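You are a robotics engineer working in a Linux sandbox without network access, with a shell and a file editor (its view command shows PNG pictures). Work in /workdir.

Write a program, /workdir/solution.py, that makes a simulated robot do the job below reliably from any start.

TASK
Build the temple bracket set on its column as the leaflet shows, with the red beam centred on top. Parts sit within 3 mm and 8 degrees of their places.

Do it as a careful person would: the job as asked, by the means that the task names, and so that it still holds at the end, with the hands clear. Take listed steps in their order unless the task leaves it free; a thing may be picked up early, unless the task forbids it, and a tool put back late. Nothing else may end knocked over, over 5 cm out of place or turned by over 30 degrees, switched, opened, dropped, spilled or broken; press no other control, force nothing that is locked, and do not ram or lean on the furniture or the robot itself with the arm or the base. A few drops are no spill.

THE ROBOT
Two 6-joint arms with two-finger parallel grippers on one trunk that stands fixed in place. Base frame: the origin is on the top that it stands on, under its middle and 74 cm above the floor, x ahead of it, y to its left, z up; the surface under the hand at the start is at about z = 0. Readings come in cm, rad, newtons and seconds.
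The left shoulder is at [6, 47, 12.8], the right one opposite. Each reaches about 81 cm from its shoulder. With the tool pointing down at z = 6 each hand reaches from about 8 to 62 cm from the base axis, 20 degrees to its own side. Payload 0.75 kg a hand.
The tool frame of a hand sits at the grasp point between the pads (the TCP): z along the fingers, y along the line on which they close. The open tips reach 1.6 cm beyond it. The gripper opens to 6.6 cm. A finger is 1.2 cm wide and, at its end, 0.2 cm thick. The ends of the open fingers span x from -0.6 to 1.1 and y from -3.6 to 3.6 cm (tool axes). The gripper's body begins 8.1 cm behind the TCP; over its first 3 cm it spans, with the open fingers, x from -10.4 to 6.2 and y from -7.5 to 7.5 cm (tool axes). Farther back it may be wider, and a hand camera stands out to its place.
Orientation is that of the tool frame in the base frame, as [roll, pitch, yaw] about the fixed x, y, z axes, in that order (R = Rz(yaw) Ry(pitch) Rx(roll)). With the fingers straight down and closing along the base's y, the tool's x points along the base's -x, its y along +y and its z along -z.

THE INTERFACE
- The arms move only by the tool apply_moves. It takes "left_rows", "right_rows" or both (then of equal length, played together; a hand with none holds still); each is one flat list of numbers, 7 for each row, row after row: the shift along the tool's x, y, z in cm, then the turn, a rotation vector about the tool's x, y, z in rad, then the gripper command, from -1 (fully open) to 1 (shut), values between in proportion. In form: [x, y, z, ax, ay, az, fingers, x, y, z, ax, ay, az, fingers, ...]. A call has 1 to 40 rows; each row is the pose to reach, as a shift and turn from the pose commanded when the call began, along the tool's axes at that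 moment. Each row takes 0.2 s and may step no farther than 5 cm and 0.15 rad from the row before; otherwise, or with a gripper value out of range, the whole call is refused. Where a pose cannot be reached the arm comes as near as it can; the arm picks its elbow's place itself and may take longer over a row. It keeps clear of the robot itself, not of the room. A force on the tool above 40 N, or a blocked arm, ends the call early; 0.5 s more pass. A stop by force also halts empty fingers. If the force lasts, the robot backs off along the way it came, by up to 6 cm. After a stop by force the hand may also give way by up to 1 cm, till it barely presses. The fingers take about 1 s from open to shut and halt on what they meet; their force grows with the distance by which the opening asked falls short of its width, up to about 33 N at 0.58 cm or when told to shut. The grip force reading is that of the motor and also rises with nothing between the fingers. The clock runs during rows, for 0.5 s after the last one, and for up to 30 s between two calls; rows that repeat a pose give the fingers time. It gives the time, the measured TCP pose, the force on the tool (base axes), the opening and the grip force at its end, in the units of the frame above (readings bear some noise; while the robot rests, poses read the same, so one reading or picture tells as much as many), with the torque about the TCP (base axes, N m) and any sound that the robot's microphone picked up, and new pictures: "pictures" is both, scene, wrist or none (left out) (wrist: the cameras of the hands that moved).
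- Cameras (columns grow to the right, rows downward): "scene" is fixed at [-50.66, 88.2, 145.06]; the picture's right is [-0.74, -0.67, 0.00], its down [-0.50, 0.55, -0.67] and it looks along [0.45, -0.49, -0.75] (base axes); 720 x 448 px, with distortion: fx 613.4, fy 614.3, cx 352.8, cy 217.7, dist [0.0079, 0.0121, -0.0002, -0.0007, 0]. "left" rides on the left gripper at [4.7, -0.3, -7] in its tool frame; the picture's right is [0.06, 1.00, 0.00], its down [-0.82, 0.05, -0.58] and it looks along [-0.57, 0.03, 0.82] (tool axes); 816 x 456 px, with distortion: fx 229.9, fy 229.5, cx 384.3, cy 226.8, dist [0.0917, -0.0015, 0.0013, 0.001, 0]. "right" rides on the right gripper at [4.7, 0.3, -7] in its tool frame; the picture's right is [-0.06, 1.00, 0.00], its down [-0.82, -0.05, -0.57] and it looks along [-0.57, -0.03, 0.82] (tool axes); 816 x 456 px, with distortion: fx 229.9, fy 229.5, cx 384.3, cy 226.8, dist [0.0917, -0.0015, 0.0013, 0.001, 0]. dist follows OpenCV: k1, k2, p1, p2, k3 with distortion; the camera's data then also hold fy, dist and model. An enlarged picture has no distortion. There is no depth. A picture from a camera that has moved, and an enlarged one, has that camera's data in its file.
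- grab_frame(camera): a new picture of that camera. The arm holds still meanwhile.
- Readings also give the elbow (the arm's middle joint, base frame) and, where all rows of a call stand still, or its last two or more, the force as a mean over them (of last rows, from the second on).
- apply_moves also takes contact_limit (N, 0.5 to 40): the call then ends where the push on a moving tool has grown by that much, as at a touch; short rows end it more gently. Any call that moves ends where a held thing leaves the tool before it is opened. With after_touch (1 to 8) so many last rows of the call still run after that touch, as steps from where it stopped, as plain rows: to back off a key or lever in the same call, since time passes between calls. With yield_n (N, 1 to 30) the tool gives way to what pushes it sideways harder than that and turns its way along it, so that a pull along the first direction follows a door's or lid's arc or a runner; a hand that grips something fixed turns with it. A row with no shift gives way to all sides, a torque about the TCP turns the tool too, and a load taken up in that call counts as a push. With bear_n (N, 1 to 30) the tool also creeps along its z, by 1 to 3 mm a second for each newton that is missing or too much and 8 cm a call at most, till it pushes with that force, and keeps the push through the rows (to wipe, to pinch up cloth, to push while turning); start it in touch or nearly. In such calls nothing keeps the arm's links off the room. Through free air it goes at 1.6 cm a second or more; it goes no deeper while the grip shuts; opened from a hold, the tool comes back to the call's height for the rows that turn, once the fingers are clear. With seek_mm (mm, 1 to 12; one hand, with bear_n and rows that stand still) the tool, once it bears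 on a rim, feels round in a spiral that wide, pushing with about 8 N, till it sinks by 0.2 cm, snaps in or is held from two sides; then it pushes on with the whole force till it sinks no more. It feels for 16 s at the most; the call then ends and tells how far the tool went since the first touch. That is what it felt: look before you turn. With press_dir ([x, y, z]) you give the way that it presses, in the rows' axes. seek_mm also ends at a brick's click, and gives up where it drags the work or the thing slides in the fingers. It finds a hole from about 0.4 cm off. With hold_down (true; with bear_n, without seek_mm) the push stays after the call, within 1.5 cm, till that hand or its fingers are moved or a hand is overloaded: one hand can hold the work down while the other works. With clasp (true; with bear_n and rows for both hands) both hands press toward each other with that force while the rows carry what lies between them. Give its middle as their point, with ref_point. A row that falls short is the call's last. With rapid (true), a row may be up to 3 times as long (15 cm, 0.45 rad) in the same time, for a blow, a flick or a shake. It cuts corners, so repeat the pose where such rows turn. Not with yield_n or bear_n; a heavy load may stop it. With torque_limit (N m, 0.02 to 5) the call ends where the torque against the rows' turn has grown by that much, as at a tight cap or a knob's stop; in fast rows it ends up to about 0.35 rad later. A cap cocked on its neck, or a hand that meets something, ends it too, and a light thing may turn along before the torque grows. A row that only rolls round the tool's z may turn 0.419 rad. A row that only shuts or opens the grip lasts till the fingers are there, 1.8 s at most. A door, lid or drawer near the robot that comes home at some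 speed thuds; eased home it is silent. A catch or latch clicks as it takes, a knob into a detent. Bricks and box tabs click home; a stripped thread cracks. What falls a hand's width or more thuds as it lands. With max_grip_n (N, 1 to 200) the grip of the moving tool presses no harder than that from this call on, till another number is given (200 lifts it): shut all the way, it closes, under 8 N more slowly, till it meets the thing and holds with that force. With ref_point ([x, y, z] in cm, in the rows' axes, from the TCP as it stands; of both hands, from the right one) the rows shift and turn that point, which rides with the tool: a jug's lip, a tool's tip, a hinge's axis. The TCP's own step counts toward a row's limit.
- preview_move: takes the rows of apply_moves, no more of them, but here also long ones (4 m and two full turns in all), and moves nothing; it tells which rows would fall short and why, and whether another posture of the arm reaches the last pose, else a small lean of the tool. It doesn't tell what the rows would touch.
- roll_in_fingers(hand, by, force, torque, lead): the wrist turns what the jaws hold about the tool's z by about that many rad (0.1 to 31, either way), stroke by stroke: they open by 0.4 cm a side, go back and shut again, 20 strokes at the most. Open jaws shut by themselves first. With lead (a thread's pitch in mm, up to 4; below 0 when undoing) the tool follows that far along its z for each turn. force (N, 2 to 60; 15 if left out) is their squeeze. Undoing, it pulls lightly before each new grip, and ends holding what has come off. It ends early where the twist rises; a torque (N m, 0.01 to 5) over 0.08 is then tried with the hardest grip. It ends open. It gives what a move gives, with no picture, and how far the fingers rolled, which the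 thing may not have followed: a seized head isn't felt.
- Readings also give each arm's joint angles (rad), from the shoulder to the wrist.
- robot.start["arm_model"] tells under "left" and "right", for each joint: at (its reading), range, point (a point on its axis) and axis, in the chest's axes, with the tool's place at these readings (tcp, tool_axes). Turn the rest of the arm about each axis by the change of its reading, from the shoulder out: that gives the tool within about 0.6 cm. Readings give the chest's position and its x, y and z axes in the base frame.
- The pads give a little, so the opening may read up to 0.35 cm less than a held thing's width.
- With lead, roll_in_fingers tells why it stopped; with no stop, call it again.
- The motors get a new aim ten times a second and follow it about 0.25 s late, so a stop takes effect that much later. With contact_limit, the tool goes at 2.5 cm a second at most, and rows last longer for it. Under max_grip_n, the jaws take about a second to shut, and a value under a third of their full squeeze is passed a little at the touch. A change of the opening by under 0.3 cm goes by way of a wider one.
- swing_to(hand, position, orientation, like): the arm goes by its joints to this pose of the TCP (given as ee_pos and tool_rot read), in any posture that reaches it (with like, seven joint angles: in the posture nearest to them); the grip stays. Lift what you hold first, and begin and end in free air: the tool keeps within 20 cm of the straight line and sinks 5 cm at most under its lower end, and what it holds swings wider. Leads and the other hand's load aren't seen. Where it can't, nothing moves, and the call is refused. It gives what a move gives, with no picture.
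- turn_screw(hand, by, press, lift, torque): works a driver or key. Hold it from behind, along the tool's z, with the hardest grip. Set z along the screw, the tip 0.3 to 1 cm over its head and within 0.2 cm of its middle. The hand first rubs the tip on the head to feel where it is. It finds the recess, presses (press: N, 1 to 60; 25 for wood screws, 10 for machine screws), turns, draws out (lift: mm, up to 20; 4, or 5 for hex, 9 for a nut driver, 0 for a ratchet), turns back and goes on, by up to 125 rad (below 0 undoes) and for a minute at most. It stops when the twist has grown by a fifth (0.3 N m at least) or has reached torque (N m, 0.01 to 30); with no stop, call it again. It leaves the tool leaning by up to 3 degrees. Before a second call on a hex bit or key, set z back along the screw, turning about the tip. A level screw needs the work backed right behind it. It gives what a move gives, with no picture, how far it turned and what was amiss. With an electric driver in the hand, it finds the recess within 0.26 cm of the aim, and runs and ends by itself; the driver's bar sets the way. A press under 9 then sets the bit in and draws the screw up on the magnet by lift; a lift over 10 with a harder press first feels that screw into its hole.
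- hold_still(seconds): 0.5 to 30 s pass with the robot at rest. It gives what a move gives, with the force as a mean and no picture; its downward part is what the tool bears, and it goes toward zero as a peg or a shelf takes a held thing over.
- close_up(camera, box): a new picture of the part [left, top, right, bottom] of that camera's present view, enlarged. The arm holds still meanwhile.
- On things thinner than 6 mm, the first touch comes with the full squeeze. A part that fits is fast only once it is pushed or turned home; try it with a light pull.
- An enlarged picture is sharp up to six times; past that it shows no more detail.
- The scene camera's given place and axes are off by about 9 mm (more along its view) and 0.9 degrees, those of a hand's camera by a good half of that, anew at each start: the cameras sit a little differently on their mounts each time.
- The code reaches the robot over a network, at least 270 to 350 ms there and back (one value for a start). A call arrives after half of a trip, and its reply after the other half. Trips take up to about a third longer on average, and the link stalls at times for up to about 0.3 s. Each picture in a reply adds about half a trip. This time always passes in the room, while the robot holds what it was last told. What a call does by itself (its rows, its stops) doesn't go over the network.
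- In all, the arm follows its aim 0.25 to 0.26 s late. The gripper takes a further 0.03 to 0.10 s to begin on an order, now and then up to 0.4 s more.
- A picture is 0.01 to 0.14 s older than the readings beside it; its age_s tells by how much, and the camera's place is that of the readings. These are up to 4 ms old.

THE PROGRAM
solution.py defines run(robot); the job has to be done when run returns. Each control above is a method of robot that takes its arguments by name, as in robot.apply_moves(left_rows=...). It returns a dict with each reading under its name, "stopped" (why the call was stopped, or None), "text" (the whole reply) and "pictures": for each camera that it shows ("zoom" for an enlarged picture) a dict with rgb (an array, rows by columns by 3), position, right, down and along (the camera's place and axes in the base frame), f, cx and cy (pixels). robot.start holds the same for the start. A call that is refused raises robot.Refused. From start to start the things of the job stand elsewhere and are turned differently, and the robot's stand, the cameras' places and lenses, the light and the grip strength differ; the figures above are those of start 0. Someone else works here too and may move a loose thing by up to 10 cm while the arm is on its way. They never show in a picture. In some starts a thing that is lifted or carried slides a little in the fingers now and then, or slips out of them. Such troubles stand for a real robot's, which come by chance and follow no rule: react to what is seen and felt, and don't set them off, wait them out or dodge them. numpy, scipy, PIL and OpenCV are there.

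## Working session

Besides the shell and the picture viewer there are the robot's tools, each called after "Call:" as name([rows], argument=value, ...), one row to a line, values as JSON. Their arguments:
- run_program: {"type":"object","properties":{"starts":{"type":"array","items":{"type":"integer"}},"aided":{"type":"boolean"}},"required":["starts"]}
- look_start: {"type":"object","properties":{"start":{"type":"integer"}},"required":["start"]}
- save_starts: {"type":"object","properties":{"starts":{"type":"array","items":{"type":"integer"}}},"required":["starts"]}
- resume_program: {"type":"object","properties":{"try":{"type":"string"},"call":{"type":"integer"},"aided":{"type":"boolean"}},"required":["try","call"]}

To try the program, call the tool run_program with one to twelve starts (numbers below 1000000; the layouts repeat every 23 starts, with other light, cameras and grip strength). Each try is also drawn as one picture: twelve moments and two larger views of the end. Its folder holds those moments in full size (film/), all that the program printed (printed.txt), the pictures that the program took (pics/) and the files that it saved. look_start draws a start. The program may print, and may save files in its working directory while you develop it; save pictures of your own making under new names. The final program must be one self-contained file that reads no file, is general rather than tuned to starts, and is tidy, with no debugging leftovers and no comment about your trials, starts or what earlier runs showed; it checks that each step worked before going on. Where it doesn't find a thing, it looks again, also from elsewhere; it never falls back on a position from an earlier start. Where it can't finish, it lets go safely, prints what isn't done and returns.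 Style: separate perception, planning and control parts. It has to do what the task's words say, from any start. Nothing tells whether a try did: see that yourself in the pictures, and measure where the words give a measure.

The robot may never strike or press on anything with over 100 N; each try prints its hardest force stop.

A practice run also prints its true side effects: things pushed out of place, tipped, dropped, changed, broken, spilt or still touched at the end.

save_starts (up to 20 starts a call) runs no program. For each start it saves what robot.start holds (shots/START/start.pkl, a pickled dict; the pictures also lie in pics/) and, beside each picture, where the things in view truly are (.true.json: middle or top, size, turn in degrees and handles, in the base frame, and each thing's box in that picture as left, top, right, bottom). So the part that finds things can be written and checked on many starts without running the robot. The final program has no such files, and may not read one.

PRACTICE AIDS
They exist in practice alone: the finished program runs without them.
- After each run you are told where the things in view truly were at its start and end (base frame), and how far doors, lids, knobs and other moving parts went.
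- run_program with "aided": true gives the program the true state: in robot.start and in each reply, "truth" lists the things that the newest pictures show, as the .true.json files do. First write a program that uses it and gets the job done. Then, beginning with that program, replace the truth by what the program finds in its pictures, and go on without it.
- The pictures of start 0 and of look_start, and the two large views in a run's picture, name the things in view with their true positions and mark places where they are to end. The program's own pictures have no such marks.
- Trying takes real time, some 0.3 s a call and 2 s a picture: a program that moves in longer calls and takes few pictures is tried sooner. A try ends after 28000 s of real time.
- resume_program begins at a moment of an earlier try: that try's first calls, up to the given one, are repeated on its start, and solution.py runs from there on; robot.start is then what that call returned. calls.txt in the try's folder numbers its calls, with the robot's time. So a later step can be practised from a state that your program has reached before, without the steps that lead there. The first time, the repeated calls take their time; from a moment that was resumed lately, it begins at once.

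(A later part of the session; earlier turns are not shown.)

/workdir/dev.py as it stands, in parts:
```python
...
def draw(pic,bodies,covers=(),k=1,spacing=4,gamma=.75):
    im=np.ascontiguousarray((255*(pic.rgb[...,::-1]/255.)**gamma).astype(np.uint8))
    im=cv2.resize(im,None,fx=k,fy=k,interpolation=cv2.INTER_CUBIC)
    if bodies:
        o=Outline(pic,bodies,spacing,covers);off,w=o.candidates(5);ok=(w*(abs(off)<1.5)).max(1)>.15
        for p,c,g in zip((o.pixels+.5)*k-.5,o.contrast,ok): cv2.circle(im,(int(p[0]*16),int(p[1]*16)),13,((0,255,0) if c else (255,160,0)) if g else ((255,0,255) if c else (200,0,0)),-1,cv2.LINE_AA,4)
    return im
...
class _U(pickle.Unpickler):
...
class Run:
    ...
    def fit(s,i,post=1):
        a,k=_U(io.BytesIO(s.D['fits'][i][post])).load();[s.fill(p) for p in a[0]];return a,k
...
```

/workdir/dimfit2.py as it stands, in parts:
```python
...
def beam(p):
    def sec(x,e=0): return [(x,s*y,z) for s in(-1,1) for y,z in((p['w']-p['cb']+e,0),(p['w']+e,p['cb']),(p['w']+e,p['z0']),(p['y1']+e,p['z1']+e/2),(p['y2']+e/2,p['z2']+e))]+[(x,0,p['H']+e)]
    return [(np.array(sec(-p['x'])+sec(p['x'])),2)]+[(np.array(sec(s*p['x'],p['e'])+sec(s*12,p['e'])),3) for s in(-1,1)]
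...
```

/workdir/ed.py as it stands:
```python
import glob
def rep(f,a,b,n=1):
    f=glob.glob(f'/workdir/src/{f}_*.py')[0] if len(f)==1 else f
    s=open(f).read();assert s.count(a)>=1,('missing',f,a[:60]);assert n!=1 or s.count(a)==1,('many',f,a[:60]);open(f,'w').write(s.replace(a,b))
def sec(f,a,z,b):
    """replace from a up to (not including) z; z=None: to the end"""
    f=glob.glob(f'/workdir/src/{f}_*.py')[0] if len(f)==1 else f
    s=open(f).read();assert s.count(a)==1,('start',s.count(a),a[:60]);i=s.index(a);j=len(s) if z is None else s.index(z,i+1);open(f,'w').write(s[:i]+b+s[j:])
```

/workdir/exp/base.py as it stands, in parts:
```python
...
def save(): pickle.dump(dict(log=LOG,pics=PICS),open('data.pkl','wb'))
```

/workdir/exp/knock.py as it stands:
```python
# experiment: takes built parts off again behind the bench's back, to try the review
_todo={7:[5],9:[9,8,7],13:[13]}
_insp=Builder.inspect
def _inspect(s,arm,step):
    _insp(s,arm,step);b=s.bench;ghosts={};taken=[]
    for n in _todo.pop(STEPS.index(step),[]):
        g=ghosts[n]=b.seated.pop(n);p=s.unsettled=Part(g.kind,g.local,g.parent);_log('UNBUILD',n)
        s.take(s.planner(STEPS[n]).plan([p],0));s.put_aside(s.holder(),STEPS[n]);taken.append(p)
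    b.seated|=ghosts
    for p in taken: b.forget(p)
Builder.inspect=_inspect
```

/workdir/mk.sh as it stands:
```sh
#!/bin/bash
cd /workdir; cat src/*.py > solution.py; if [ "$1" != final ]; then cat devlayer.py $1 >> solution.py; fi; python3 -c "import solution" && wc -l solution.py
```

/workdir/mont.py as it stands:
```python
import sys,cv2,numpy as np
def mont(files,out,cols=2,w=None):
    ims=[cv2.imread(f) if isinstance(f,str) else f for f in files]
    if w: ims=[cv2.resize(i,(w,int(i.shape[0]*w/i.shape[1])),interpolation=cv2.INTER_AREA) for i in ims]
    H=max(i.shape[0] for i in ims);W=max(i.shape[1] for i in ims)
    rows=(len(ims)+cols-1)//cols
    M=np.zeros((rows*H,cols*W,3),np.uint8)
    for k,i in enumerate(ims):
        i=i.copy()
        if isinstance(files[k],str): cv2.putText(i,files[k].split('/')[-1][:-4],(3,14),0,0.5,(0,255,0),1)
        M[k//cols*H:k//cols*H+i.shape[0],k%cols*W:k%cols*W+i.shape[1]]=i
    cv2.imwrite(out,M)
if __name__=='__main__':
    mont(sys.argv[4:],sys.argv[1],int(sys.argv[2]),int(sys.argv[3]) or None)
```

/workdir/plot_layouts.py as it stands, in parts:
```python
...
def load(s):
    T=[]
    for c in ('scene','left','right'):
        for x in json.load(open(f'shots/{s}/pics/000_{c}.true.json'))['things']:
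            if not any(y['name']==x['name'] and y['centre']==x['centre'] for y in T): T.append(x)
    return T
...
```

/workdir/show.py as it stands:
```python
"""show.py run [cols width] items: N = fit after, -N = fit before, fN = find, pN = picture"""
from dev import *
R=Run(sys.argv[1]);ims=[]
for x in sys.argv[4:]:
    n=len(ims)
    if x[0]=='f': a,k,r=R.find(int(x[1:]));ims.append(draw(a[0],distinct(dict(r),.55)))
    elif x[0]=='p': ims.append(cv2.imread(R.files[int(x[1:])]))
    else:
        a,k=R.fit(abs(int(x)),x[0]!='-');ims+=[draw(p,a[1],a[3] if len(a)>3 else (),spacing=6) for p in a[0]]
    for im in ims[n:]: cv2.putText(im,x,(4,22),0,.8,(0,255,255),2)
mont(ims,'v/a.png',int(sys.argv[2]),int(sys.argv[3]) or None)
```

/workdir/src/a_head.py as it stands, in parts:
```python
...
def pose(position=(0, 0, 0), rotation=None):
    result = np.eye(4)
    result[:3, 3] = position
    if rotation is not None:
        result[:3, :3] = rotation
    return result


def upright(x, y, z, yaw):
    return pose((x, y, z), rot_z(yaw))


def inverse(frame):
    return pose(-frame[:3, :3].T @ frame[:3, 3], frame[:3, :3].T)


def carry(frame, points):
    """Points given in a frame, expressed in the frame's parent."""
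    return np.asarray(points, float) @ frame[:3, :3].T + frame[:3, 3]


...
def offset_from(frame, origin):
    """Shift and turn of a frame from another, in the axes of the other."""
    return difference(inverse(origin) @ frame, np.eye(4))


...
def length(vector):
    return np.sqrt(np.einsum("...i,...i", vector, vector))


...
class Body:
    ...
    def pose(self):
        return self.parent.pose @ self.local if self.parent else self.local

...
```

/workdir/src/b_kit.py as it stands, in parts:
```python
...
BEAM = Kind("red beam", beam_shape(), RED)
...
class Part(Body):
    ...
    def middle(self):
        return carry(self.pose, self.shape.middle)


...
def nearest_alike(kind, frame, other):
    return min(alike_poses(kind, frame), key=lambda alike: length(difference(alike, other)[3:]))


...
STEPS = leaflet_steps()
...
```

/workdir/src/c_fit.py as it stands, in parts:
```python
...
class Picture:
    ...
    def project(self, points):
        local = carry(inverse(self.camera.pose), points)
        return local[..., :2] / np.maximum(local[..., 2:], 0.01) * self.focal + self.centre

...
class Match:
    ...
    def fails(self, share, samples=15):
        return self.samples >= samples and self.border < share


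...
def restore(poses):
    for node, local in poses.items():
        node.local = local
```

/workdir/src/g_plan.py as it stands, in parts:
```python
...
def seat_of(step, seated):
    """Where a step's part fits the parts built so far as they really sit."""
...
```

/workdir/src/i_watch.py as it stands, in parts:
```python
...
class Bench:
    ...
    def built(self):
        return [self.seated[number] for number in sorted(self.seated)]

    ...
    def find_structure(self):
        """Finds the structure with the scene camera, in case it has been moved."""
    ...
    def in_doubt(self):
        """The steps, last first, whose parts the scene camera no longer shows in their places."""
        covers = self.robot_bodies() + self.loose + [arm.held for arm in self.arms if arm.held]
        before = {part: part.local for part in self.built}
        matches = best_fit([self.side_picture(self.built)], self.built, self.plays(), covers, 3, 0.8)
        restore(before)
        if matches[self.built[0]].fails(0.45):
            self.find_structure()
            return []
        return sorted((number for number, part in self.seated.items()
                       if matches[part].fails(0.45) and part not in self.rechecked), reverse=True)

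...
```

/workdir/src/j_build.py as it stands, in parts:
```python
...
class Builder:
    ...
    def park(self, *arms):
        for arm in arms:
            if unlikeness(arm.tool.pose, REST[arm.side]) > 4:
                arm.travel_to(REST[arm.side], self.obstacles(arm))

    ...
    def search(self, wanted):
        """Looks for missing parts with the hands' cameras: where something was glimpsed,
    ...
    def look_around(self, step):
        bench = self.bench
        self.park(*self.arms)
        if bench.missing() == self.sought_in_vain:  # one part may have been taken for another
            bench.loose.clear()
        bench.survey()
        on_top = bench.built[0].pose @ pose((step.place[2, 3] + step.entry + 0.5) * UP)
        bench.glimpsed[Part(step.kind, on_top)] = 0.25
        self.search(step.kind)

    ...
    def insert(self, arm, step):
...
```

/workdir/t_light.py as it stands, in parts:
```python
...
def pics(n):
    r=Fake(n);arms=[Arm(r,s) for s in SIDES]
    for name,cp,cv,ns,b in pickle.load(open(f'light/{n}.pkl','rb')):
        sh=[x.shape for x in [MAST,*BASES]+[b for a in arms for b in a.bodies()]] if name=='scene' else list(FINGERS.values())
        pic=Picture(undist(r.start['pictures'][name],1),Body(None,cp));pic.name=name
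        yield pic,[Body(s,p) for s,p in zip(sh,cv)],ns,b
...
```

View /workdir/v/a.png

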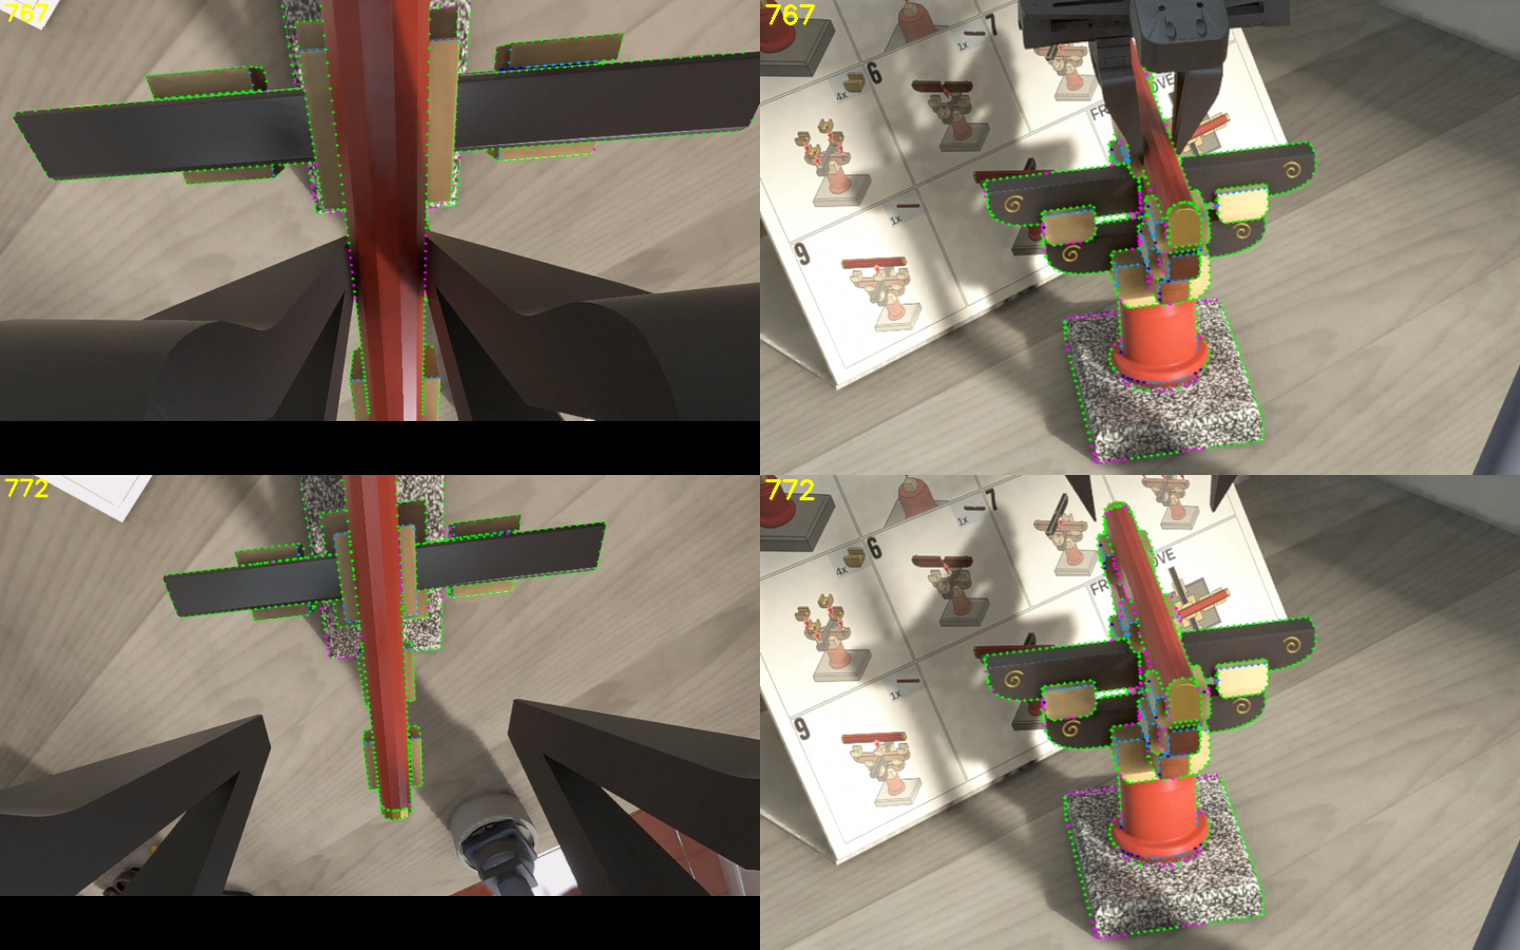

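```bash
cd /workdir && cat > t_beam.py <<'E'
from dev import *
import re
TR={243:(.1,-.3),246:(0,-.1),247:(.2,-.2),248:(0,0),249:(0,.1),250:(.1,-.1),251:(.1,-.1),252:(0,.1),253:(.1,-.2),254:(0,0),255:(0,.1),256:(0,0),257:(0,.1)}
rows=[]
for d in sorted(glob.glob('runs/03[6-9]*')+glob.glob('runs/04[0345]*')):
    last=None;held=None;got=None;offs=[]
    for l in open(d+'/log.txt'):
        m=re.search(r' fit(\d+) p (\d+) (\d+) ',l)
        if m: last=int(m.group(1))
        if '   off [' in l: offs.append(last)
        if 'INSPECT 13' in l: got=offs[-2:]
    if not got: continue
    R=Run(d[5:]);out=[]
    for i in got:
        a,_=R.fit(i);pics,B,fr,covers=a[:4];beam=B[-1]
        nom=B[0].pose@STEPS[13].place
        sight=nom[:3,3]-pics[1].camera.pose[:3,3];sight[2]=0;sight/=length(sight)
        if nom[:3,0]@sight<0: nom=nom@upright(0,0,0,np.pi)
        off=lambda p=beam:offset_from(nearest_alike(BEAM,p.pose,nom),nom)
        out+=[off()[0],off()[2],12*off()[4]]
    top=np.mean([off(p)[0] for p in B[10:13]])
    seat=nearest_alike(BEAM,seat_of(STEPS[13],B),beam.pose);o=offset_from(beam.pose,seat)
    beam.expected=beam.local=inverse(beam.parent.pose)@seat@upright(*o[:2],0,o[5])
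    fr=dict(fr);fr[beam]=np.array([.3,.04,.005,.003,.0005,.012]);before={n:n.local for n in fr}
    for P in (pics,pics[:1],pics[1:]):
        restore(before);fit(P,B,fr if len(P)==2 else {beam:fr[beam]},covers,3);out.append(off()[0])
    s=int(d.split('start')[1]);t=np.dot(TR[s],nom[:2,0]) if s in TR and d[5:8]>='044' else np.nan
    rows.append([s,np.degrees(np.arccos(nom[:3,0]@sight)),*out,top,t])
rows=np.array(rows);rows=rows[rows[:,1].argsort()];np.save('/tmp/beam.npy',rows)
print('start ang | held x z pitch | free x z pitch | seated both hand side | top truth')
print(rows[~np.isnan(rows[:,-1])])
for lo,hi in((0,25),(25,45),(45,90)):
    r=rows[(rows[:,1]>=lo)&(rows[:,1]<hi)];print(lo,hi,len(r),'\n mean',r[:,2:-1].mean(0),'\n std ',r[:,2:-1].std(0),'\n max ',abs(r[:,2:-1]).max(0))
E
export OMP_NUM_THREADS=1 OPENBLAS_NUM_THREADS=1; time python3 t_beam.py
```

```text
start ang | held x z pitch | free x z pitch | seated both hand side | top truth
[[247.     8.04  -0.03   0.07  -0.03   0.11  -0.02  -0.09   0.13   0.18  -0.02  -0.08   0.28]
 [246.    21.9    0.01   0.12   0.17   0.12  -0.     0.03   0.12   0.09   0.12   0.05   0.1 ]
 [243.    24.68   0.01   0.09  -0.01   0.05   0.01   0.03   0.07   0.03   0.08  -0.     0.22]
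 [255.    25.69  -0.02   0.06   0.02  -0.03  -0.02   0.04  -0.04  -0.07  -0.02  -0.1   -0.1 ]
 [254.    33.48  -0.01   0.17   0.07  -0.01  -0.01   0.01  -0.01  -0.04  -0.01  -0.04   0.  ]
 [250.    34.86   0.03   0.05   0.03   0.07   0.     0.01   0.08   0.1    0.07  -0.02   0.13]
 [252.    37.9   -0.05   0.07   0.12  -0.1   -0.02   0.03  -0.1   -0.13  -0.1   -0.08  -0.1 ]
 [253.    39.17   0.07   0.09   0.04   0.1    0.     0.01   0.1    0.15   0.1    0.03   0.13]
 [251.    40.75  -0.01   0.03  -0.01  -0.07  -0.01  -0.08  -0.08  -0.06  -0.1    0.04   0.08]
 [249.    42.94  -0.06   0.11   0.    -0.04  -0.02   0.    -0.06  -0.07  -0.05   0.07  -0.1 ]
 [257.    43.91  -0.05   0.12   0.08  -0.02   0.01   0.06  -0.05  -0.08   0.     0.01  -0.1 ]
 [248.    44.6    0.06   0.13   0.14   0.02  -0.01  -0.06   0.01   0.08  -0.01  -0.     0.  ]
 [256.    47.67   0.02   0.16   0.03   0.1   -0.01   0.04   0.07   0.08   0.08   0.14   0.  ]]
0 25 13 
 mean [ 0.01  0.12  0.01  0.05 -0.    0.01  0.05  0.06  0.03  0.  ] 
 std  [0.05 0.06 0.09 0.08 0.01 0.06 0.07 0.09 0.09 0.07] 
 max  [0.16 0.29 0.17 0.16 0.02 0.11 0.16 0.18 0.18 0.15]
25 45 23 
 mean [ 0.    0.1   0.04  0.   -0.    0.    0.    0.01  0.    0.  ] 
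 std  [0.04 0.06 0.05 0.06 0.01 0.05 0.06 0.07 0.06 0.05] 
 max  [0.09 0.25 0.14 0.12 0.02 0.11 0.11 0.15 0.13 0.1 ]
45 90 34 
 mean [ 0.01  0.14  0.03  0.01 -0.01 -0.    0.01  0.02  0.01  0.02] 
 std  [0.04 0.08 0.05 0.06 0.01 0.03 0.06 0.07 0.07 0.06] 
 max  [0.08 0.34 0.15 0.12 0.05 0.08 0.12 0.14 0.11 0.16]
real	1m20.920s
user	1m11.546s
sys	0m2.716s
```

```bash
cd /workdir && cat > truth45.txt <<'E'
243 18.1 -8.0 -27 : 18.1 -8.1 18.2 -8.1 18.1 -8.1 18.1 -8.2 18.1 -8.2 | 10.1 -4.1 18.1 -8.2 26.1 -12.3 | 18.2 -8.3
246 32.9 -10.7 -84 : 32.9 -10.7 32.9 -10.7 32.8 -10.7 32.9 -10.7 32.9 -10.7 | 32.9 -10.7 32.0 -1.8 33.9 -19.7 | 32.9 -10.8
247 31.9 -6.3 -33 : 31.9 -6.3 31.9 -6.3 31.9 -6.4 31.9 -6.4 31.9 -6.4 | 24.3 -1.6 31.9 -6.4 39.5 -11.2 | 32.1 -6.5
248 41.4 -18.6 -93 : 41.4 -18.6 41.4 -18.6 41.4 -18.6 41.4 -18.6 41.4 -18.6 | 41.9 -9.6 40.9 -27.6 41.4 -18.5 | 41.4 -18.6
249 37.7 -17.3 81 : 37.7 -17.3 37.7 -17.4 37.7 -17.3 37.7 -17.3 37.7 -17.3 | 39.0 -8.4 37.7 -17.3 36.4 -26.2 | 37.7 -17.2
250 31.7 -11.8 -20 : 31.7 -11.8 31.7 -11.9 31.7 -11.8 31.7 -11.8 31.7 -11.8 | 40.1 -14.9 23.2 -8.8 31.7 -11.9 | 31.8 -11.9
251 40.9 -9.6 79 : 41.0 -9.7 41.0 -9.7 41.0 -9.7 41.0 -9.8 41.0 -9.8 | 41.0 -9.8 42.6 -0.9 39.4 -18.6 | 41.0 -9.7
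252 44.8 -10.1 -82 : 44.9 -10.1 44.8 -10.0 44.9 -10.0 44.8 -10.0 44.8 -10.0 | 46.1 -18.9 44.8 -10.0 43.6 -1.1 | 44.8 -10.0
253 30.9 -8.9 -11 : 30.9 -9.0 30.9 -9.0 30.9 -9.0 30.9 -9.0 30.9 -9.0 | 39.7 -10.7 30.9 -9.0 22.1 -7.3 | 31.0 -9.1
254 34.7 -11.5 -91 : 34.7 -11.5 34.8 -11.5 34.8 -11.5 34.8 -11.5 34.8 -11.5 | 34.6 -20.4 34.8 -11.5 34.9 -2.4 | 34.7 -11.5
255 38.2 -31.9 92 : 38.2 -31.9 38.2 -31.8 38.2 -31.8 38.2 -31.7 38.2 -31.8 | 38.3 -31.7 38.5 -40.7 37.9 -22.7 | 38.2 -31.8
256 37.1 -4.9 -86 : 37.1 -4.8 37.0 -4.9 37.1 -4.9 37.1 -5.0 37.1 -5.0 | 37.1 -5.0 37.7 -13.9 36.5 3.9 | 37.1 -4.9
257 40.2 -15.6 -106 : 40.3 -15.6 40.3 -15.5 40.2 -15.5 40.3 -15.6 40.3 -15.6 | 40.3 -15.5 42.7 -6.9 37.8 -24.2 | 40.2 -15.5
E
cat > t_shear.py <<'E'
from dev import *
import re
A=[]
for l in open('truth45.txt'):
    v=np.array(re.sub('[:|]',' ',l).split(),float);s=int(v[0]);P=v[4:].reshape(-1,2)-v[1:3]
    d=sorted(glob.glob(f'runs/*start{s}'))[-1];R=Run(d[5:])
    i=[int(m[1]) for l in open(d+'/log.txt') if (m:=re.search(r' fit(\d+) p (\d+) (\d+) ',l))][-1]
    a,_=R.fit(i);B=a[1];E=np.array([b.middle[:2]-B[0].middle[:2] for b in B])
    u=B[0].middle[:2]-a[0][1].camera.pose[:2,3];u/=length(u);M=np.array([u,(-u[1],u[0])]).T
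    t=np.array([P[:3].mean(0),P[3:8].mean(0),P[8]])@M;e=np.array([E[1:4].mean(0),E[8:13].mean(0),E[13]])@M
    A.append(np.r_[t.ravel(),e.ravel(),(t-e).ravel()]);print(s,'true',*t,'est',*e)
A=np.array(A);print(A.mean(0).reshape(3,6));print(A.std(0).reshape(3,6))
E
export OMP_NUM_THREADS=1 OPENBLAS_NUM_THREADS=1; python3 t_shear.py
```

```text
243 true [ 0.1  -0.04] [ 0.16 -0.13] [ 0.3  -0.11] est [0.   0.03] [ 0.02 -0.05] [ 0.06 -0.01]
246 true [-0.02 -0.03] [0.03 0.01] [ 0.09 -0.05] est [ 0.02 -0.02] [0.07 0.02] [ 0.12 -0.04]
247 true [ 0.02 -0.03] [ 0.06 -0.08] [ 0.28 -0.03] est [-0.04 -0.02] [-0.06 -0.05] [ 0.1 -0. ]
248 true [0. 0.] [-0.02  0.01] [0. 0.] est [ 0.03 -0.  ] [-0.01 -0.01] [-0.01 -0.02]
249 true [ 0.03 -0.02] [-0. -0.] [-0.08  0.06] est [ 0.04 -0.05] [ 0.06 -0.03] [-0.05  0.01]
250 true [ 0.03 -0.02] [ 0.02 -0.04] [0.14 0.02] est [0.02 0.02] [-0.03  0.01] [0.07 0.02]
251 true [0.14 0.04] [ 0.21 -0.  ] [0.14 0.04] est [ 0.01 -0.02] [ 0.01 -0.05] [-0.11 -0.01]
252 true [0.   0.09] [-0.06  0.09] [-0.07  0.07] est [-0.03  0.04] [-0.06  0.06] [-0.11  0.03]
253 true [ 0.08 -0.07] [ 0.08 -0.07] [ 0.22 -0.06] est [-0.01  0.02] [-0.    0.06] [0.08 0.06]
254 true [0.04 0.06] [0.01 0.09] [0. 0.] est [0.05 0.04] [0.   0.05] [-0.  0.]
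255 true [-0.06  0.03] [-0.15  0.1 ] [-0.09  0.05] est [ 0.   -0.01] [-0.07  0.08] [-0.01  0.05]
256 true [-0.05  0.  ] [ 0.06 -0.08] [0. 0.] est [-0.01 -0.01] [ 0.1 -0.1] [ 0.08 -0.07]
257 true [-0.03  0.09] [0.   0.09] [-0.09  0.05] est [-0.01 -0.01] [ 0.01 -0.02] [-0.05 -0.03]
[[ 0.02  0.01  0.03  0.    0.06  0.  ]
 [ 0.01  0.    0.   -0.    0.01 -0.  ]
 [ 0.02  0.01  0.03  0.    0.05  0.01]]
[[0.05 0.05 0.09 0.07 0.13 0.05]
 [0.03 0.02 0.05 0.05 0.07 0.03]
 [0.06 0.05 0.08 0.06 0.11 0.06]]
```

```bash
cd /workdir && python3 -c "
import numpy as np
np.set_printoptions(precision=2,suppress=True,linewidth=170)
r=np.load('/tmp/beam.npy')
s=r[r[:,1]<31];print(np.c_[s[:,0],s[:,0]%23,s[:,1:-1]])
for lo,hi in((0,15),(15,30),(30,45),(45,90)):
    q=r[(r[:,1]>=lo)&(r[:,1]<hi)];d=q[:,8]-q[:,2];print(lo,len(q),d.mean().round(3),d.std().round(3))
"; grep -n "LOOK\|find[0-9]" runs/045_start247/log.txt | cut -c1-200 | head -40
```

```text
[[147.     9.     2.55   0.     0.29  -0.14   0.06  -0.     0.11   0.05   0.04   0.03  -0.15]
 [217.    10.     3.79   0.16   0.16  -0.06   0.16   0.01   0.07   0.16   0.12   0.18   0.09]
 [240.    10.     5.16   0.06   0.18   0.12   0.03   0.    -0.03   0.07   0.09   0.01   0.04]
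 [247.    17.     8.04  -0.03   0.07  -0.03   0.11  -0.02  -0.09   0.13   0.18  -0.02  -0.08]
 [222.    15.     9.01  -0.01   0.09   0.11  -0.03  -0.    -0.05  -0.02  -0.01  -0.06   0.  ]
 [245.    15.     9.14  -0.02   0.12  -0.02  -0.03   0.01  -0.06  -0.01   0.01  -0.06   0.02]
 [216.     9.    12.28  -0.05   0.1   -0.1    0.05  -0.01   0.11   0.02   0.04   0.    -0.01]
 [201.    17.    12.84  -0.04   0.04   0.13  -0.14  -0.02   0.04  -0.13  -0.18  -0.16  -0.05]
 [246.    16.    21.9    0.01   0.12   0.17   0.12  -0.     0.03   0.12   0.09   0.12   0.05]
 [220.    13.    24.01  -0.     0.11   0.03   0.08   0.01  -0.04   0.08   0.12   0.05   0.12]
 [108.    16.    24.07   0.04   0.08  -0.09   0.12  -0.01   0.04   0.12   0.1    0.12   0.07]
 [243.    13.    24.68   0.01   0.09  -0.01   0.05   0.01   0.03   0.07   0.03   0.08  -0.  ]
 [243.    13.    24.97  -0.01   0.07   0.07   0.04  -0.02   0.02   0.04   0.1    0.03  -0.05]
 [109.    17.    25.52   0.09   0.25  -0.01   0.11  -0.     0.05   0.11   0.09   0.13  -0.01]
 [255.     2.    25.69  -0.02   0.06   0.02  -0.03  -0.02   0.04  -0.04  -0.07  -0.02  -0.1 ]
 [207.     0.    27.44   0.02   0.2    0.01   0.04   0.01  -0.11   0.04   0.1    0.01  -0.  ]
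 [140.     2.    27.73   0.03   0.04  -0.04   0.06  -0.01  -0.02   0.05   0.09   0.03   0.03]
 [204.    20.    30.26  -0.03   0.07  -0.    -0.     0.01  -0.    -0.     0.04  -0.     0.05]]
0 8 0.022 0.065
15 9 0.049 0.038
30 19 -0.005 0.038
45 34 0.007 0.038
3:   7.0 c6  find0 p 3 sb 0.98 (49.4 -38.9 105 t0)
4:   7.0 c7  find1 p 4 sb 0.91 (49.4 -39.0 105 t0); sb 0.83 (16.6 -17.1 50 t90); sb 0.75 (24.8 -17.8 69 t0); rb 0.73 (41.8 -30.4 85 t0); lra 0.72 (20.7 -4.1 91 t0); sb 0.55 (12.5 -30.3 -7 t0)
5:   7.0 c8  find2 p 5 sb 1.00 (9.8 4.3 135 t0); sra 0.95 (19.9 18.4 55 t0); sb 0.94 (12.6 -5.7 24 t0); sb 0.92 (16.7 -17.1 50 t90); rb 0.81 (41.9 -29.8 85 t0); sb 0.70 (12.5 -30.3 -6 t0); sb 0.69 (24
6:   7.0 c9  find3 p 6 sb 1.00 (12.6 -5.7 25 t0); sb 0.98 (9.8 4.2 134 t0); sra 0.97 (20.0 18.4 55 t0); sba 0.89 (27.7 20.7 95 t0); lra 0.83 (20.7 -4.1 91 t0); c 0.71 (32.4 -4.3 149 t0)
7:   7.0 c9 LOOK [32.4 -4.3  4.5] ['lba', 'lb', 'sb', 'sb']
8:  38.8 c11  find4 p 7 c 0.86 (30.6 -4.8 144 t0); lra 0.74 (18.4 -3.0 87 t0)
11:  38.8 c12 LOOK [ 15.9 -19.1   2.6] ['lba', 'lb', 'sb', 'sb']
12:  46.1 c14  find5 p 9 sb 1.00 (15.4 -20.3 53 t0); sb 0.96 (10.5 -7.2 23 t0); lra 0.89 (18.5 -5.7 90 t0); c 0.77 (29.9 -6.2 147 t0); sb 0.77 (23.7 -20.1 -109 t90)
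14:  46.1 c14 LOOK [ 11.7 -32.    3.8] ['lba', 'lb', 'sb']
15:  53.9 c16  find6 p 10 sb 1.00 (22.5 -34.1 108 t0); sb 0.92 (11.1 -32.1 172 t0); sb 0.83 (16.2 -20.0 54 t0)
17:  53.9 c16 LOOK [21.4 -6.3  1.9] ['lba', 'lb']
18:  59.5 c18  find7 p 11 sb 1.00 (7.8 3.3 134 t0); sb 0.95 (11.1 -7.2 24 t0); lra 0.92 (19.3 -5.3 91 t0)
20:  59.5 c18 LOOK [ 44.2 -28.6   2.6] ['lba', 'lb']
21:  66.7 c20  find8 p 12 sb 1.00 (49.6 -40.4 107 t0); rb 0.99 (41.9 -31.5 86 t0)
23:  66.7 c20 LOOK [42.1 -4.2  1.9] ['lba', 'lb']
24:  73.1 c22  find9 p 13 c 0.83 (31.1 -5.5 149 t0)
26:  73.1 c22 LOOK [ 45.4 -39.    2.8] ['lba', 'lb']
27:  79.7 c24  find10 p 14 rb 0.99 (40.7 -31.0 85 t0); sb 0.99 (48.4 -40.1 105 t0)
29:  79.7 c24 LOOK [20.  24.   2.5] ['lba', 'lb']
30:  87.3 c27  find11 p 15 sba 0.95 (29.1 18.2 92 t0); sra 0.84 (21.0 16.4 53 t0)
32:  87.3 c27 LOOK [29.3 12.8  2.6] ['lba', 'lb']
33:  94.7 c29  find12 p 16 lba 0.97 (35.9 16.6 82 t0); sra 0.75 (18.6 -1.8 91 t0)
35:  94.7 c29 LOOK [42.  24.   2.5] ['lb']
36:  99.5 c31  find13 p 17 lb 0.98 (52.9 20.3 66 t0); lba 0.89 (36.2 16.9 83 t0)
39: 105.1 c33  find14 p 18 lb 0.98 (52.4 20.2 66 t0)
98: 157.1 c76  find15 p 36 sb 0.98 (7.8 3.2 135 t0); sra 0.82 (18.2 17.3 55 t0)
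158: 213.7 c117  find16 p 53 sba 0.90 (26.2 20.0 94 t0); lba 0.71 (36.5 16.9 81 t0)
178: 250.4 c142  find17 p 59 sba 0.81 (13.9 15.7 122 t0)
270: 336.9 c215  find18 p 86 sb 0.95 (10.1 -31.5 171 t0); sb 0.90 (22.7 -18.8 69 t0); sb 0.79 (21.5 -33.7 107 t0); sb 0.71 (15.6 -19.5 53 t0)
318: 395.9 c259  find19 p 103 sb 0.99 (7.5 3.5 134 t0); sb 0.97 (10.4 -6.8 23 t0); sb 0.96 (15.6 -20.3 54 t0)
364: 449.2 c301  find20 p 118 sb 0.98 (47.6 -40.4 104 t0); rb 0.89 (40.2 -31.1 84 t0)
420: 512.1 c342  find21 p 133 sb 1.00 (23.0 -33.0 109 t0); sb 0.71 (16.7 -18.4 55 t0); sb 0.56 (11.6 -31.3 173 t0)
478: 577.8 c387  find22 p 150 lra 0.88 (18.6 -4.5 90 t0)
594: 695.6 c459  find23 p 179 lba 0.79 (36.4 16.7 81 t0)
614: 742.5 c484  find24 p 185 lba 0.83 (10.1 9.2 -44 t0); sb 0.71 (7.4 2.2 135 t0)
634: 770.0 c503  find25 p 190 
635: 770.0 c504  find26 p 191 sb 0.88 (10.8 -31.6 -8 t0)
636: 770.0 c505  find27 p 192 sb 0.98 (8.1 3.0 135 t0); sb 0.81 (10.8 -31.6 172 t0); lba 0.70 (9.9 10.3 140 t0)
637: 770.0 c506  find28 p 193 sb 1.00 (8.1 3.0 134 t0); lba 0.93 (10.4 10.0 140 t0)
638: 770.0 c506 LOOK [10.4 10.   2.6] ['lba']
```

```bash
cd /workdir && cat > /tmp/q.py <<'E'
import sys;sys.path.insert(0,'/workdir')
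from dev import *
R=Run('045_start247');ims=[]
for i in (767,772):
    a,_=R.fit(i);p=a[0][1];B=a[1];k=4
    ends=p.project(carry(B[-1].pose,[(12,0,1),(-12,0,1)]));c=ends[ends[:,1].argmax()].astype(int) if not ims else c
    for bodies in ([],B):
        im=draw(p,bodies,a[3],k);ims.append(im[(c[1]-55)*k:(c[1]+75)*k,(c[0]-45)*k:(c[0]+45)*k])
print(p.size,p.focal/length(p.camera.pose[:3,3]-B[-1].middle))
cv2.imwrite('v/a.png',np.hstack(ims))
E
python3 /tmp/q.py
```

```text
[720 450] 15.683027551524368
```

View /workdir/v/a.png

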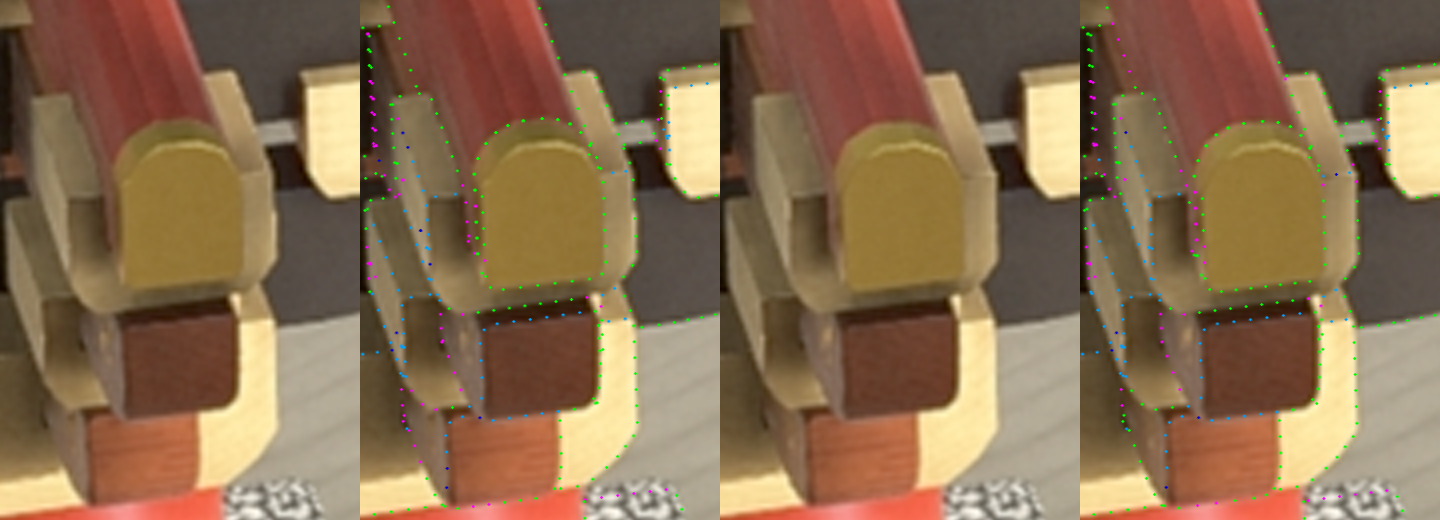

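```bash
cd /workdir && cat > t_tilt.py <<'E'
from dev import *
import re
for l in open('truth45.txt'):
    v=np.array(re.sub('[:|]',' ',l).split(),float);s=int(v[0]);P=v[4:].reshape(-1,2)-v[1:3]
    d=sorted(glob.glob(f'runs/*start{s}'))[-1];R=Run(d[5:]);T={};k=0
    for l in open(d+'/log.txt'):
        if m:=re.search(r'INSERT (\d+)',l): k=int(m[1])
        if m:=re.search(r' fit(\d+) p (\d+) (\d+) ',l):
            from dev import _U
            a,_=_U(io.BytesIO(R.D['fits'][int(m[1])][1])).load();B=a[1];piv=a[0][1].camera.parent
            u=B[0].middle[:2]-a[0][1].camera.pose[:2,3];u/=length(u);M=np.array([u,(-u[1],u[0])]).T
            T.setdefault(k,[]).append(17*piv.pose[:2,2]@M)
    E=np.array([b.middle[:2]-B[0].middle[:2] for b in B])
    r=(P[3:8].mean(0)-E[8:13].mean(0))@M
    G=np.array([np.mean(sum((T[k] for k in g),[]),0) for g in([1],[2,3],[4,5,6,7],[8,9],[10,11,12],[13])]);G-=G[-1]
    print(s,'resid',r,'along',G[:,0],'across',G[:,1],'noise',np.std(T[13],0))
E
export OMP_NUM_THREADS=1 OPENBLAS_NUM_THREADS=1; python3 t_tilt.py
```

```text
243 resid [ 0.13 -0.08] along [ 0.16  0.04  0.02 -0.01 -0.01  0.  ] across [-0.06  0.03  0.02  0.01 -0.    0.  ] noise [0.02 0.01]
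246 resid [-0.05 -0.02] along [0.01 0.07 0.05 0.09 0.03 0.  ] across [-0.03 -0.07 -0.03 -0.09 -0.02  0.  ] noise [0.04 0.02]
247 resid [ 0.12 -0.02] along [0.37 0.3  0.12 0.24 0.06 0.  ] across [ 0.02  0.01 -0.02  0.02 -0.    0.  ] noise [0.03 0.01]
248 resid [-0.    0.02] along [-0.02  0.02  0.01  0.01  0.02  0.  ] across [ 0.04  0.05  0.01 -0.02 -0.01  0.  ] noise [0.02 0.02]
249 resid [-0.06  0.03] along [-0.02  0.05 -0.04 -0.03 -0.03  0.  ] across [ 0.   -0.   -0.03 -0.03 -0.06  0.  ] noise [0.03 0.02]
250 resid [ 0.05 -0.05] along [ 0.19  0.11  0.03 -0.01  0.03  0.  ] across [-0.03  0.01  0.03  0.03  0.02  0.  ] noise [0.02 0.01]
251 resid [0.2  0.05] along [ 0.15  0.06  0.03 -0.02  0.    0.  ] across [-0.01 -0.08 -0.02 -0.05 -0.07  0.  ] noise [0.04 0.01]
252 resid [0.   0.03] along [ 0.07  0.03  0.05 -0.04  0.01  0.  ] across [ 0.06  0.02  0.01 -0.01 -0.02  0.  ] noise [0.03 0.02]
253 resid [ 0.08 -0.13] along [ 0.1   0.1   0.02  0.01 -0.    0.  ] across [-0.06 -0.01 -0.01  0.01 -0.01  0.  ] noise [0.02 0.02]
254 resid [0.   0.03] along [ 0.13  0.04 -0.01 -0.01 -0.    0.  ] across [-0.03  0.   -0.02 -0.01 -0.    0.  ] noise [0.01 0.01]
255 resid [-0.08  0.02] along [ 0.04 -0.04 -0.09 -0.05 -0.03  0.  ] across [ 0.01  0.01 -0.01 -0.02 -0.02  0.  ] noise [0.03 0.01]
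256 resid [-0.04  0.02] along [-0.01  0.   -0.    0.01 -0.    0.  ] across [-0.02 -0.03 -0.03 -0.03 -0.02  0.  ] noise [0.03 0.02]
257 resid [-0.01  0.11] along [-0.15 -0.02 -0.01 -0.   -0.02  0.  ] across [0.08 0.05 0.02 0.01 0.   0.  ] noise [0.01 0.02]
```

```bash
cd /workdir && cat > /tmp/e.py <<'E'
import sys;sys.path.insert(0,'/workdir')
from ed import *
rep('i','''        if matches[self.built[0]].fails(0.45):
            self.find_structure()
            return []
''','')
rep('j','''        self.park(*self.arms)
        for number in bench.in_doubt():
''','''        self.park(*self.arms)
        bench.find_structure()
        for number in bench.in_doubt():
''')
E
python3 /tmp/e.py; export OMP_NUM_THREADS=1 OPENBLAS_NUM_THREADS=1; ./mk.sh exp/knock.py; python3 t_mock.py 0 15
```

```text
2663 solution.py
0 built 14 calls 323 9s
15 built 14 calls 348 14s
```

Call:
run_program(starts=[247])

```text
start 247: the program ran to its end; ended at 2760 s after 1560 calls; force stops 0; side effects: none; picture: runs/046_start247/film.png
truly, at the start (base frame, cm): stone-footed column middle [31.9, -6.3, 4.5], turned -33.0 degrees; large bearing block middle [54.4, 19.2, 1.8], turned 65.0 degrees; short reddish arm middle [19.6, 17.0, 1.6], turned -125.0 degrees; short black arm middle [27.4, 19.2, 1.6], turned -86.0 degrees; long reddish arm middle [20.1, -5.9, 1.6], turned 90.0 degrees; long black arm middle [37.7, 16.0, 1.6], turned 81.0 degrees; small bearing block middle [9.2, 2.7, 1.2], turned -46.0 degrees; small bearing block middle [17.1, -20.7, 1.2], turned -127.0 degrees; small bearing block middle [24.2, -20.0, 1.2], turned -111.0 degrees; small bearing block middle [11.5, -32.8, 1.2], turned -9.0 degrees; small bearing block middle [12.1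, -7.6, 1.2], turned 23.0 degrees; small bearing block middle [23.0, -35.0, 1.2], turned -73.0 degrees; small bearing block middle [48.8, -42.0, 1.2], turned -75.0 degrees; eave beam middle [41.3, -32.9, 1.2], turned 84.0 degrees; leaflet middle [56.7, -12.6, 13.3], turned -89.0 degrees; leaf halo middle [34.8, 40.2, 6.6], turned 0.0 degrees
truly, at the end (base frame, cm): stone-footed column middle [31.9, -6.3, 4.5], turned -33.0 degrees; large bearing block middle [31.9, -6.3, 9.6], turned 145.0 degrees; short reddish arm middle [31.9, -6.3, 11.4], turned 146.0 degrees; short black arm middle [31.9, -6.3, 11.4], turned 54.0 degrees; long reddish arm middle [31.8, -6.2, 15.3], turned -33.0 degrees; long black arm middle [31.8, -6.2, 15.3], turned 54.0 degrees; small bearing block middle [24.3, -1.4, 17.4], turned 147.0 degrees; small bearing block middle [31.8, -6.3, 17.4], turned 147.0 degrees; small bearing block middle [28.8, -10.6, 13.6], turned 54.0 degrees; small bearing block middle [39.4, -11.1, 17.4], turned 147.0 degrees; small bearing block middle [35.0, -2.0, 13.6], turned -126.0 degrees; small bearing block middle [36.3, -9.2, 13.5], turned 147.0 degrees; small bearing block middle [27.5, -3.4, 13.5], turned -33.0 degrees; eave beam middle [31.7, -6.2, 18.8], turned -33.0 degrees; plain panel middle [34.8, 44.7, 6.5], turned 0.0 degrees; leaf halo middle [34.8, 40.2, 6.6], turned 0.0 degrees
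Setback: a small block is gone from its place
Setback: the long reddish arm does not sit right
Setback: the left arm was stopped: stopped in row 30 (left hand): the held thing left the tool; the commanded pose is now the measured one
Setback: a long black arm is gone from its place
Setback: a long reddish arm is gone from its place
Setback: a small block is gone from its place
Setback: the small block is not where it was
Setback: the right arm was stopped: stopped in row 2 (right hand): the held thing left the tool; the commanded pose is now the measured one
Setback: the right arm was stopped: stopped in row 1 (right hand): the held thing left the tool; the commanded pose is now the measured one
Setback: the right arm was stopped: stopped in row 9 (right hand): the held thing left the tool; the commanded pose is now the measured one
Setback: the fingers did not close squarely on the red beam
Setback: the red beam is not where it was
Setback: the red beam does not sit right
```

```bash
cd /workdir; python3 st.py 046; grep "INSPECT\|UNBUILD\|FINDSTRUCT" runs/046_start247/log.txt | cut -c1-100
```

```text
046_start247 L10 1l+ 2l+ sd 3r++ 4r+ 5r+ 6r+ 7r+ sd R[5] FS R[5] L gone L 5r+ 8l+ [c563 notright] 8r+ R[6] FS sd [c670 SLIP] L R[6] FS 9l++ sd sd sd R[9,8,7,5] FS R[9,8,7,5] L gone L gone L gone L there L3 A43(0.83) T180 [c857 moved] 7r+ 8r+ T9 9r++ 10r+ R[6] FS 11l+ R[6] FS R[6] L there 12r+ [c1184 SLIP] L 13r [c1211 SLIP] L T90 HO T46 sd R[0] FS 13r+ sd [c1345 SLIP] R[0] FS R[0] L there L [c1374 unsquare] [c1380 moved] L T90 HO T40 sd 13r+ [c1489 notright] 13r+ END 2760.3 c1560 cpu1047
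 151.1 c66 INSPECT 1 True [0.07 -0.01 0.00|0.0 0.0 -0.1]
 232.8 c133 INSPECT 2 True [0.20 0.08 -0.00|-0.0 -0.0 -0.2]
 380.8 c245 INSPECT 3 True [-0.02 0.01 -0.00|0.0 0.0 0.5]
 441.5 c288 INSPECT 4 True [-0.02 -0.05 0.04|-0.0 -0.0 1.2]
 498.4 c329 INSPECT 5 True [0.07 -0.09 0.02|-0.0 -0.0 1.3]
 551.7 c367 INSPECT 6 True [0.06 0.17 -0.04|0.0 -0.0 0.7]
 619.8 c416 INSPECT 7 True [0.02 -0.02 -0.02|0.0 -0.0 1.0]
 619.8 c416 UNBUILD 5
 673.8 c444 FINDSTRUCT [30.9 -5.5]
 794.5 c506 INSPECT 5 True [0.06 -0.27 0.03|-0.0 -0.0 2.0]
1016.8 c648 INSPECT 8 True [-0.07 0.03 0.01|-0.0 0.0 0.1]
1068.5 c668 FINDSTRUCT [30.9 -5.5]
1132.9 c682 FINDSTRUCT [30.9 -5.5]
1277.5 c753 INSPECT 9 True [0.10 -0.04 0.00|0.0 0.0 0.1]
1277.5 c753 UNBUILD 9
1327.4 c779 UNBUILD 8
1372.9 c804 UNBUILD 7
1421.6 c832 FINDSTRUCT [30.9 -5.5]
1613.5 c902 INSPECT 7 True [0.17 0.15 -0.03|-0.0 0.0 -0.4]
1685.3 c951 INSPECT 8 True [-0.02 -0.09 0.00|0.0 0.0 0.1]
1801.8 c1025 INSPECT 9 True [0.01 -0.05 0.00|0.0 -0.0 0.7]
1860.0 c1065 INSPECT 10 True [0.07 -0.06 0.01|0.0 -0.0 0.6]
1907.1 c1089 FINDSTRUCT [30.9 -5.5]
1941.8 c1110 INSPECT 11 True [0.15 0.16 -0.05|0.0 -0.0 0.3]
1952.0 c1113 FINDSTRUCT [30.9 -5.5]
2066.7 c1168 INSPECT 12 True [0.14 -0.26 -0.07|0.0 -0.0 0.5]
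2219.3 c1274 FINDSTRUCT [30.9 -5.5]
2335.7 c1326 INSPECT 13 True [-0.08 0.09 -0.00|0.0 0.0 0.2]
2335.7 c1326 UNBUILD 13
2376.4 c1349 FINDSTRUCT [30.9 -5.5]
2750.6 c1558 INSPECT 13 True [0.26 0.04 -0.01|0.0 0.0 0.0]
```

```bash
cd /workdir && sed -n '/c951 INSPECT 8/,/INSPECT 9/p' runs/046_start247/log.txt | grep -v " fit" | cut -c1-130 | tail -14; grep -B2 "INSPECT 9\|INSPECT 13" runs/046_start247/log.txt | grep fit | cut -c1-220; python3 show.py 046_start247 2 760 $(grep -B2 "INSPECT 9\|INSPECT 13" runs/046_start247/log.txt | grep -o "fit[0-9]*" | sed 's/fit//' | sed -n '2p;4p')
```

```text
1736.1 c980    off [-0.48 0.15 2.83|-0.3 -6.5 0.1] err [-0.88 0.71 -0.39|-3.6 -3.4 4.9] slip [0.23 0.01 -0.29|0.2 0.3 0.6]
1743.9 c986    off [-0.54 0.07 2.57|-0.7 -6.5 1.0] err [-0.88 0.70 -0.54|-3.6 -3.5 4.9] slip [0.21 0.01 -0.19|-0.2 0.3 0.1]
1752.2 c992    off [-0.40 0.09 2.91|-0.8 -6.8 -0.2] err [-0.94 0.63 -0.48|-3.6 -3.6 4.8] slip [0.22 0.02 -0.16|-0.5 0.7 0.2]
1756.8 c995    off [-0.39 0.12 2.06|-0.2 -7.9 -0.3] err [-0.90 0.72 -0.42|-3.5 -3.5 4.9] slip [0.24 0.01 -0.29|0.1 0.4 0.5]
1756.8 c995 DIP 2.50 True
1761.7 c999    off [-0.36 0.04 1.51|-0.6 -7.2 0.1] err [-0.89 0.68 -0.50|-3.6 -3.3 5.0] slip [0.23 0.01 -0.27|0.2 0.3 0.5]
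1767.2 c1003    off [-0.37 0.00 1.32|-1.2 -7.4 0.3] err [-0.84 0.68 -0.48|-3.6 -3.5 5.1] slip [0.22 0.03 -0.25|-0.5 0.3 0.3]
1774.1 c1006 SLID [-0.01 -0.02 1.25|-2.8 -8.5 0.1]
1776.4 c1010    off [-0.04 -0.06 0.92|-2.4 -8.9 -0.3] err [-0.88 0.69 -0.39|-3.6 -3.5 5.2] slip [0.22 0.02 -0.25|-0.1 0.3 0.5]
1776.4 c1010 DIP 1.20 True
1786.2 c1017    off [0.04 0.02 0.23|-0.3 -1.1 -0.1] err [-0.80 0.68 -0.56|-3.5 -3.7 5.2] slip [0.04 -0.01 -0.06|0.3 0.3 -0.1]
1792.5 c1020    off [-0.00 -0.02 0.12|-0.4 -0.4 -0.4] err [-0.82 0.67 -0.57|-3.7 -3.8 5.2] slip [0.00 0.00 0.01|-0.1 0.1 0.0]
1801.8 c1025    off [0.01 -0.03 0.01|0.2 -0.0 0.1] err [-0.77 0.71 -0.23|-3.4 -3.8 4.7]
1801.8 c1025 INSPECT 9 True [0.01 -0.05 0.00|0.0 -0.0 0.7]
1277.5 c753  fit749 p 304 305 c 230:0.59 lb 100:0.72 sra 41:0.77 sba 54:0.76 sb 63:0.97 sb 94:0.84 sb 66:0.54 sb 55:0.76 lra 273:0.87 lba 307:0.91 0.7s
1801.8 c1025  fit996 p 408 409 c 170:0.73 lb 96:0.89 sra 26:0.81 sba 54:0.76 sb 34:0.94 sb 84:0.87 sb 80:0.73 sb 76:0.79 lra 277:0.86 lba 271:0.91 0.3s
2335.7 c1326  fit1229 p 523 524 c 192:0.65 lb 74:0.83 sra 17:0.76 sba 57:0.83 sb 95:0.97 sb 99:0.82 sb 43:0.78 sb 12:1.00 lra 27:0.63 lba 219:0.94 sb 90:0.72 sb 85:0.89 sb 42:0.82 rb 264:0.90 0.2s
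2750.6 c1558  fit1425 p 616 617 c 184:0.71 lb 77:0.90 sra 16:0.68 sba 63:0.86 sb 99:0.94 sb 102:0.78 sb 45:0.77 sb 13:0.90 lra 28:0.65 lba 234:0.88 sb 96:0.81 sb 99:0.91 sb 43:0.87 rb 266:0.91 0.3s
```

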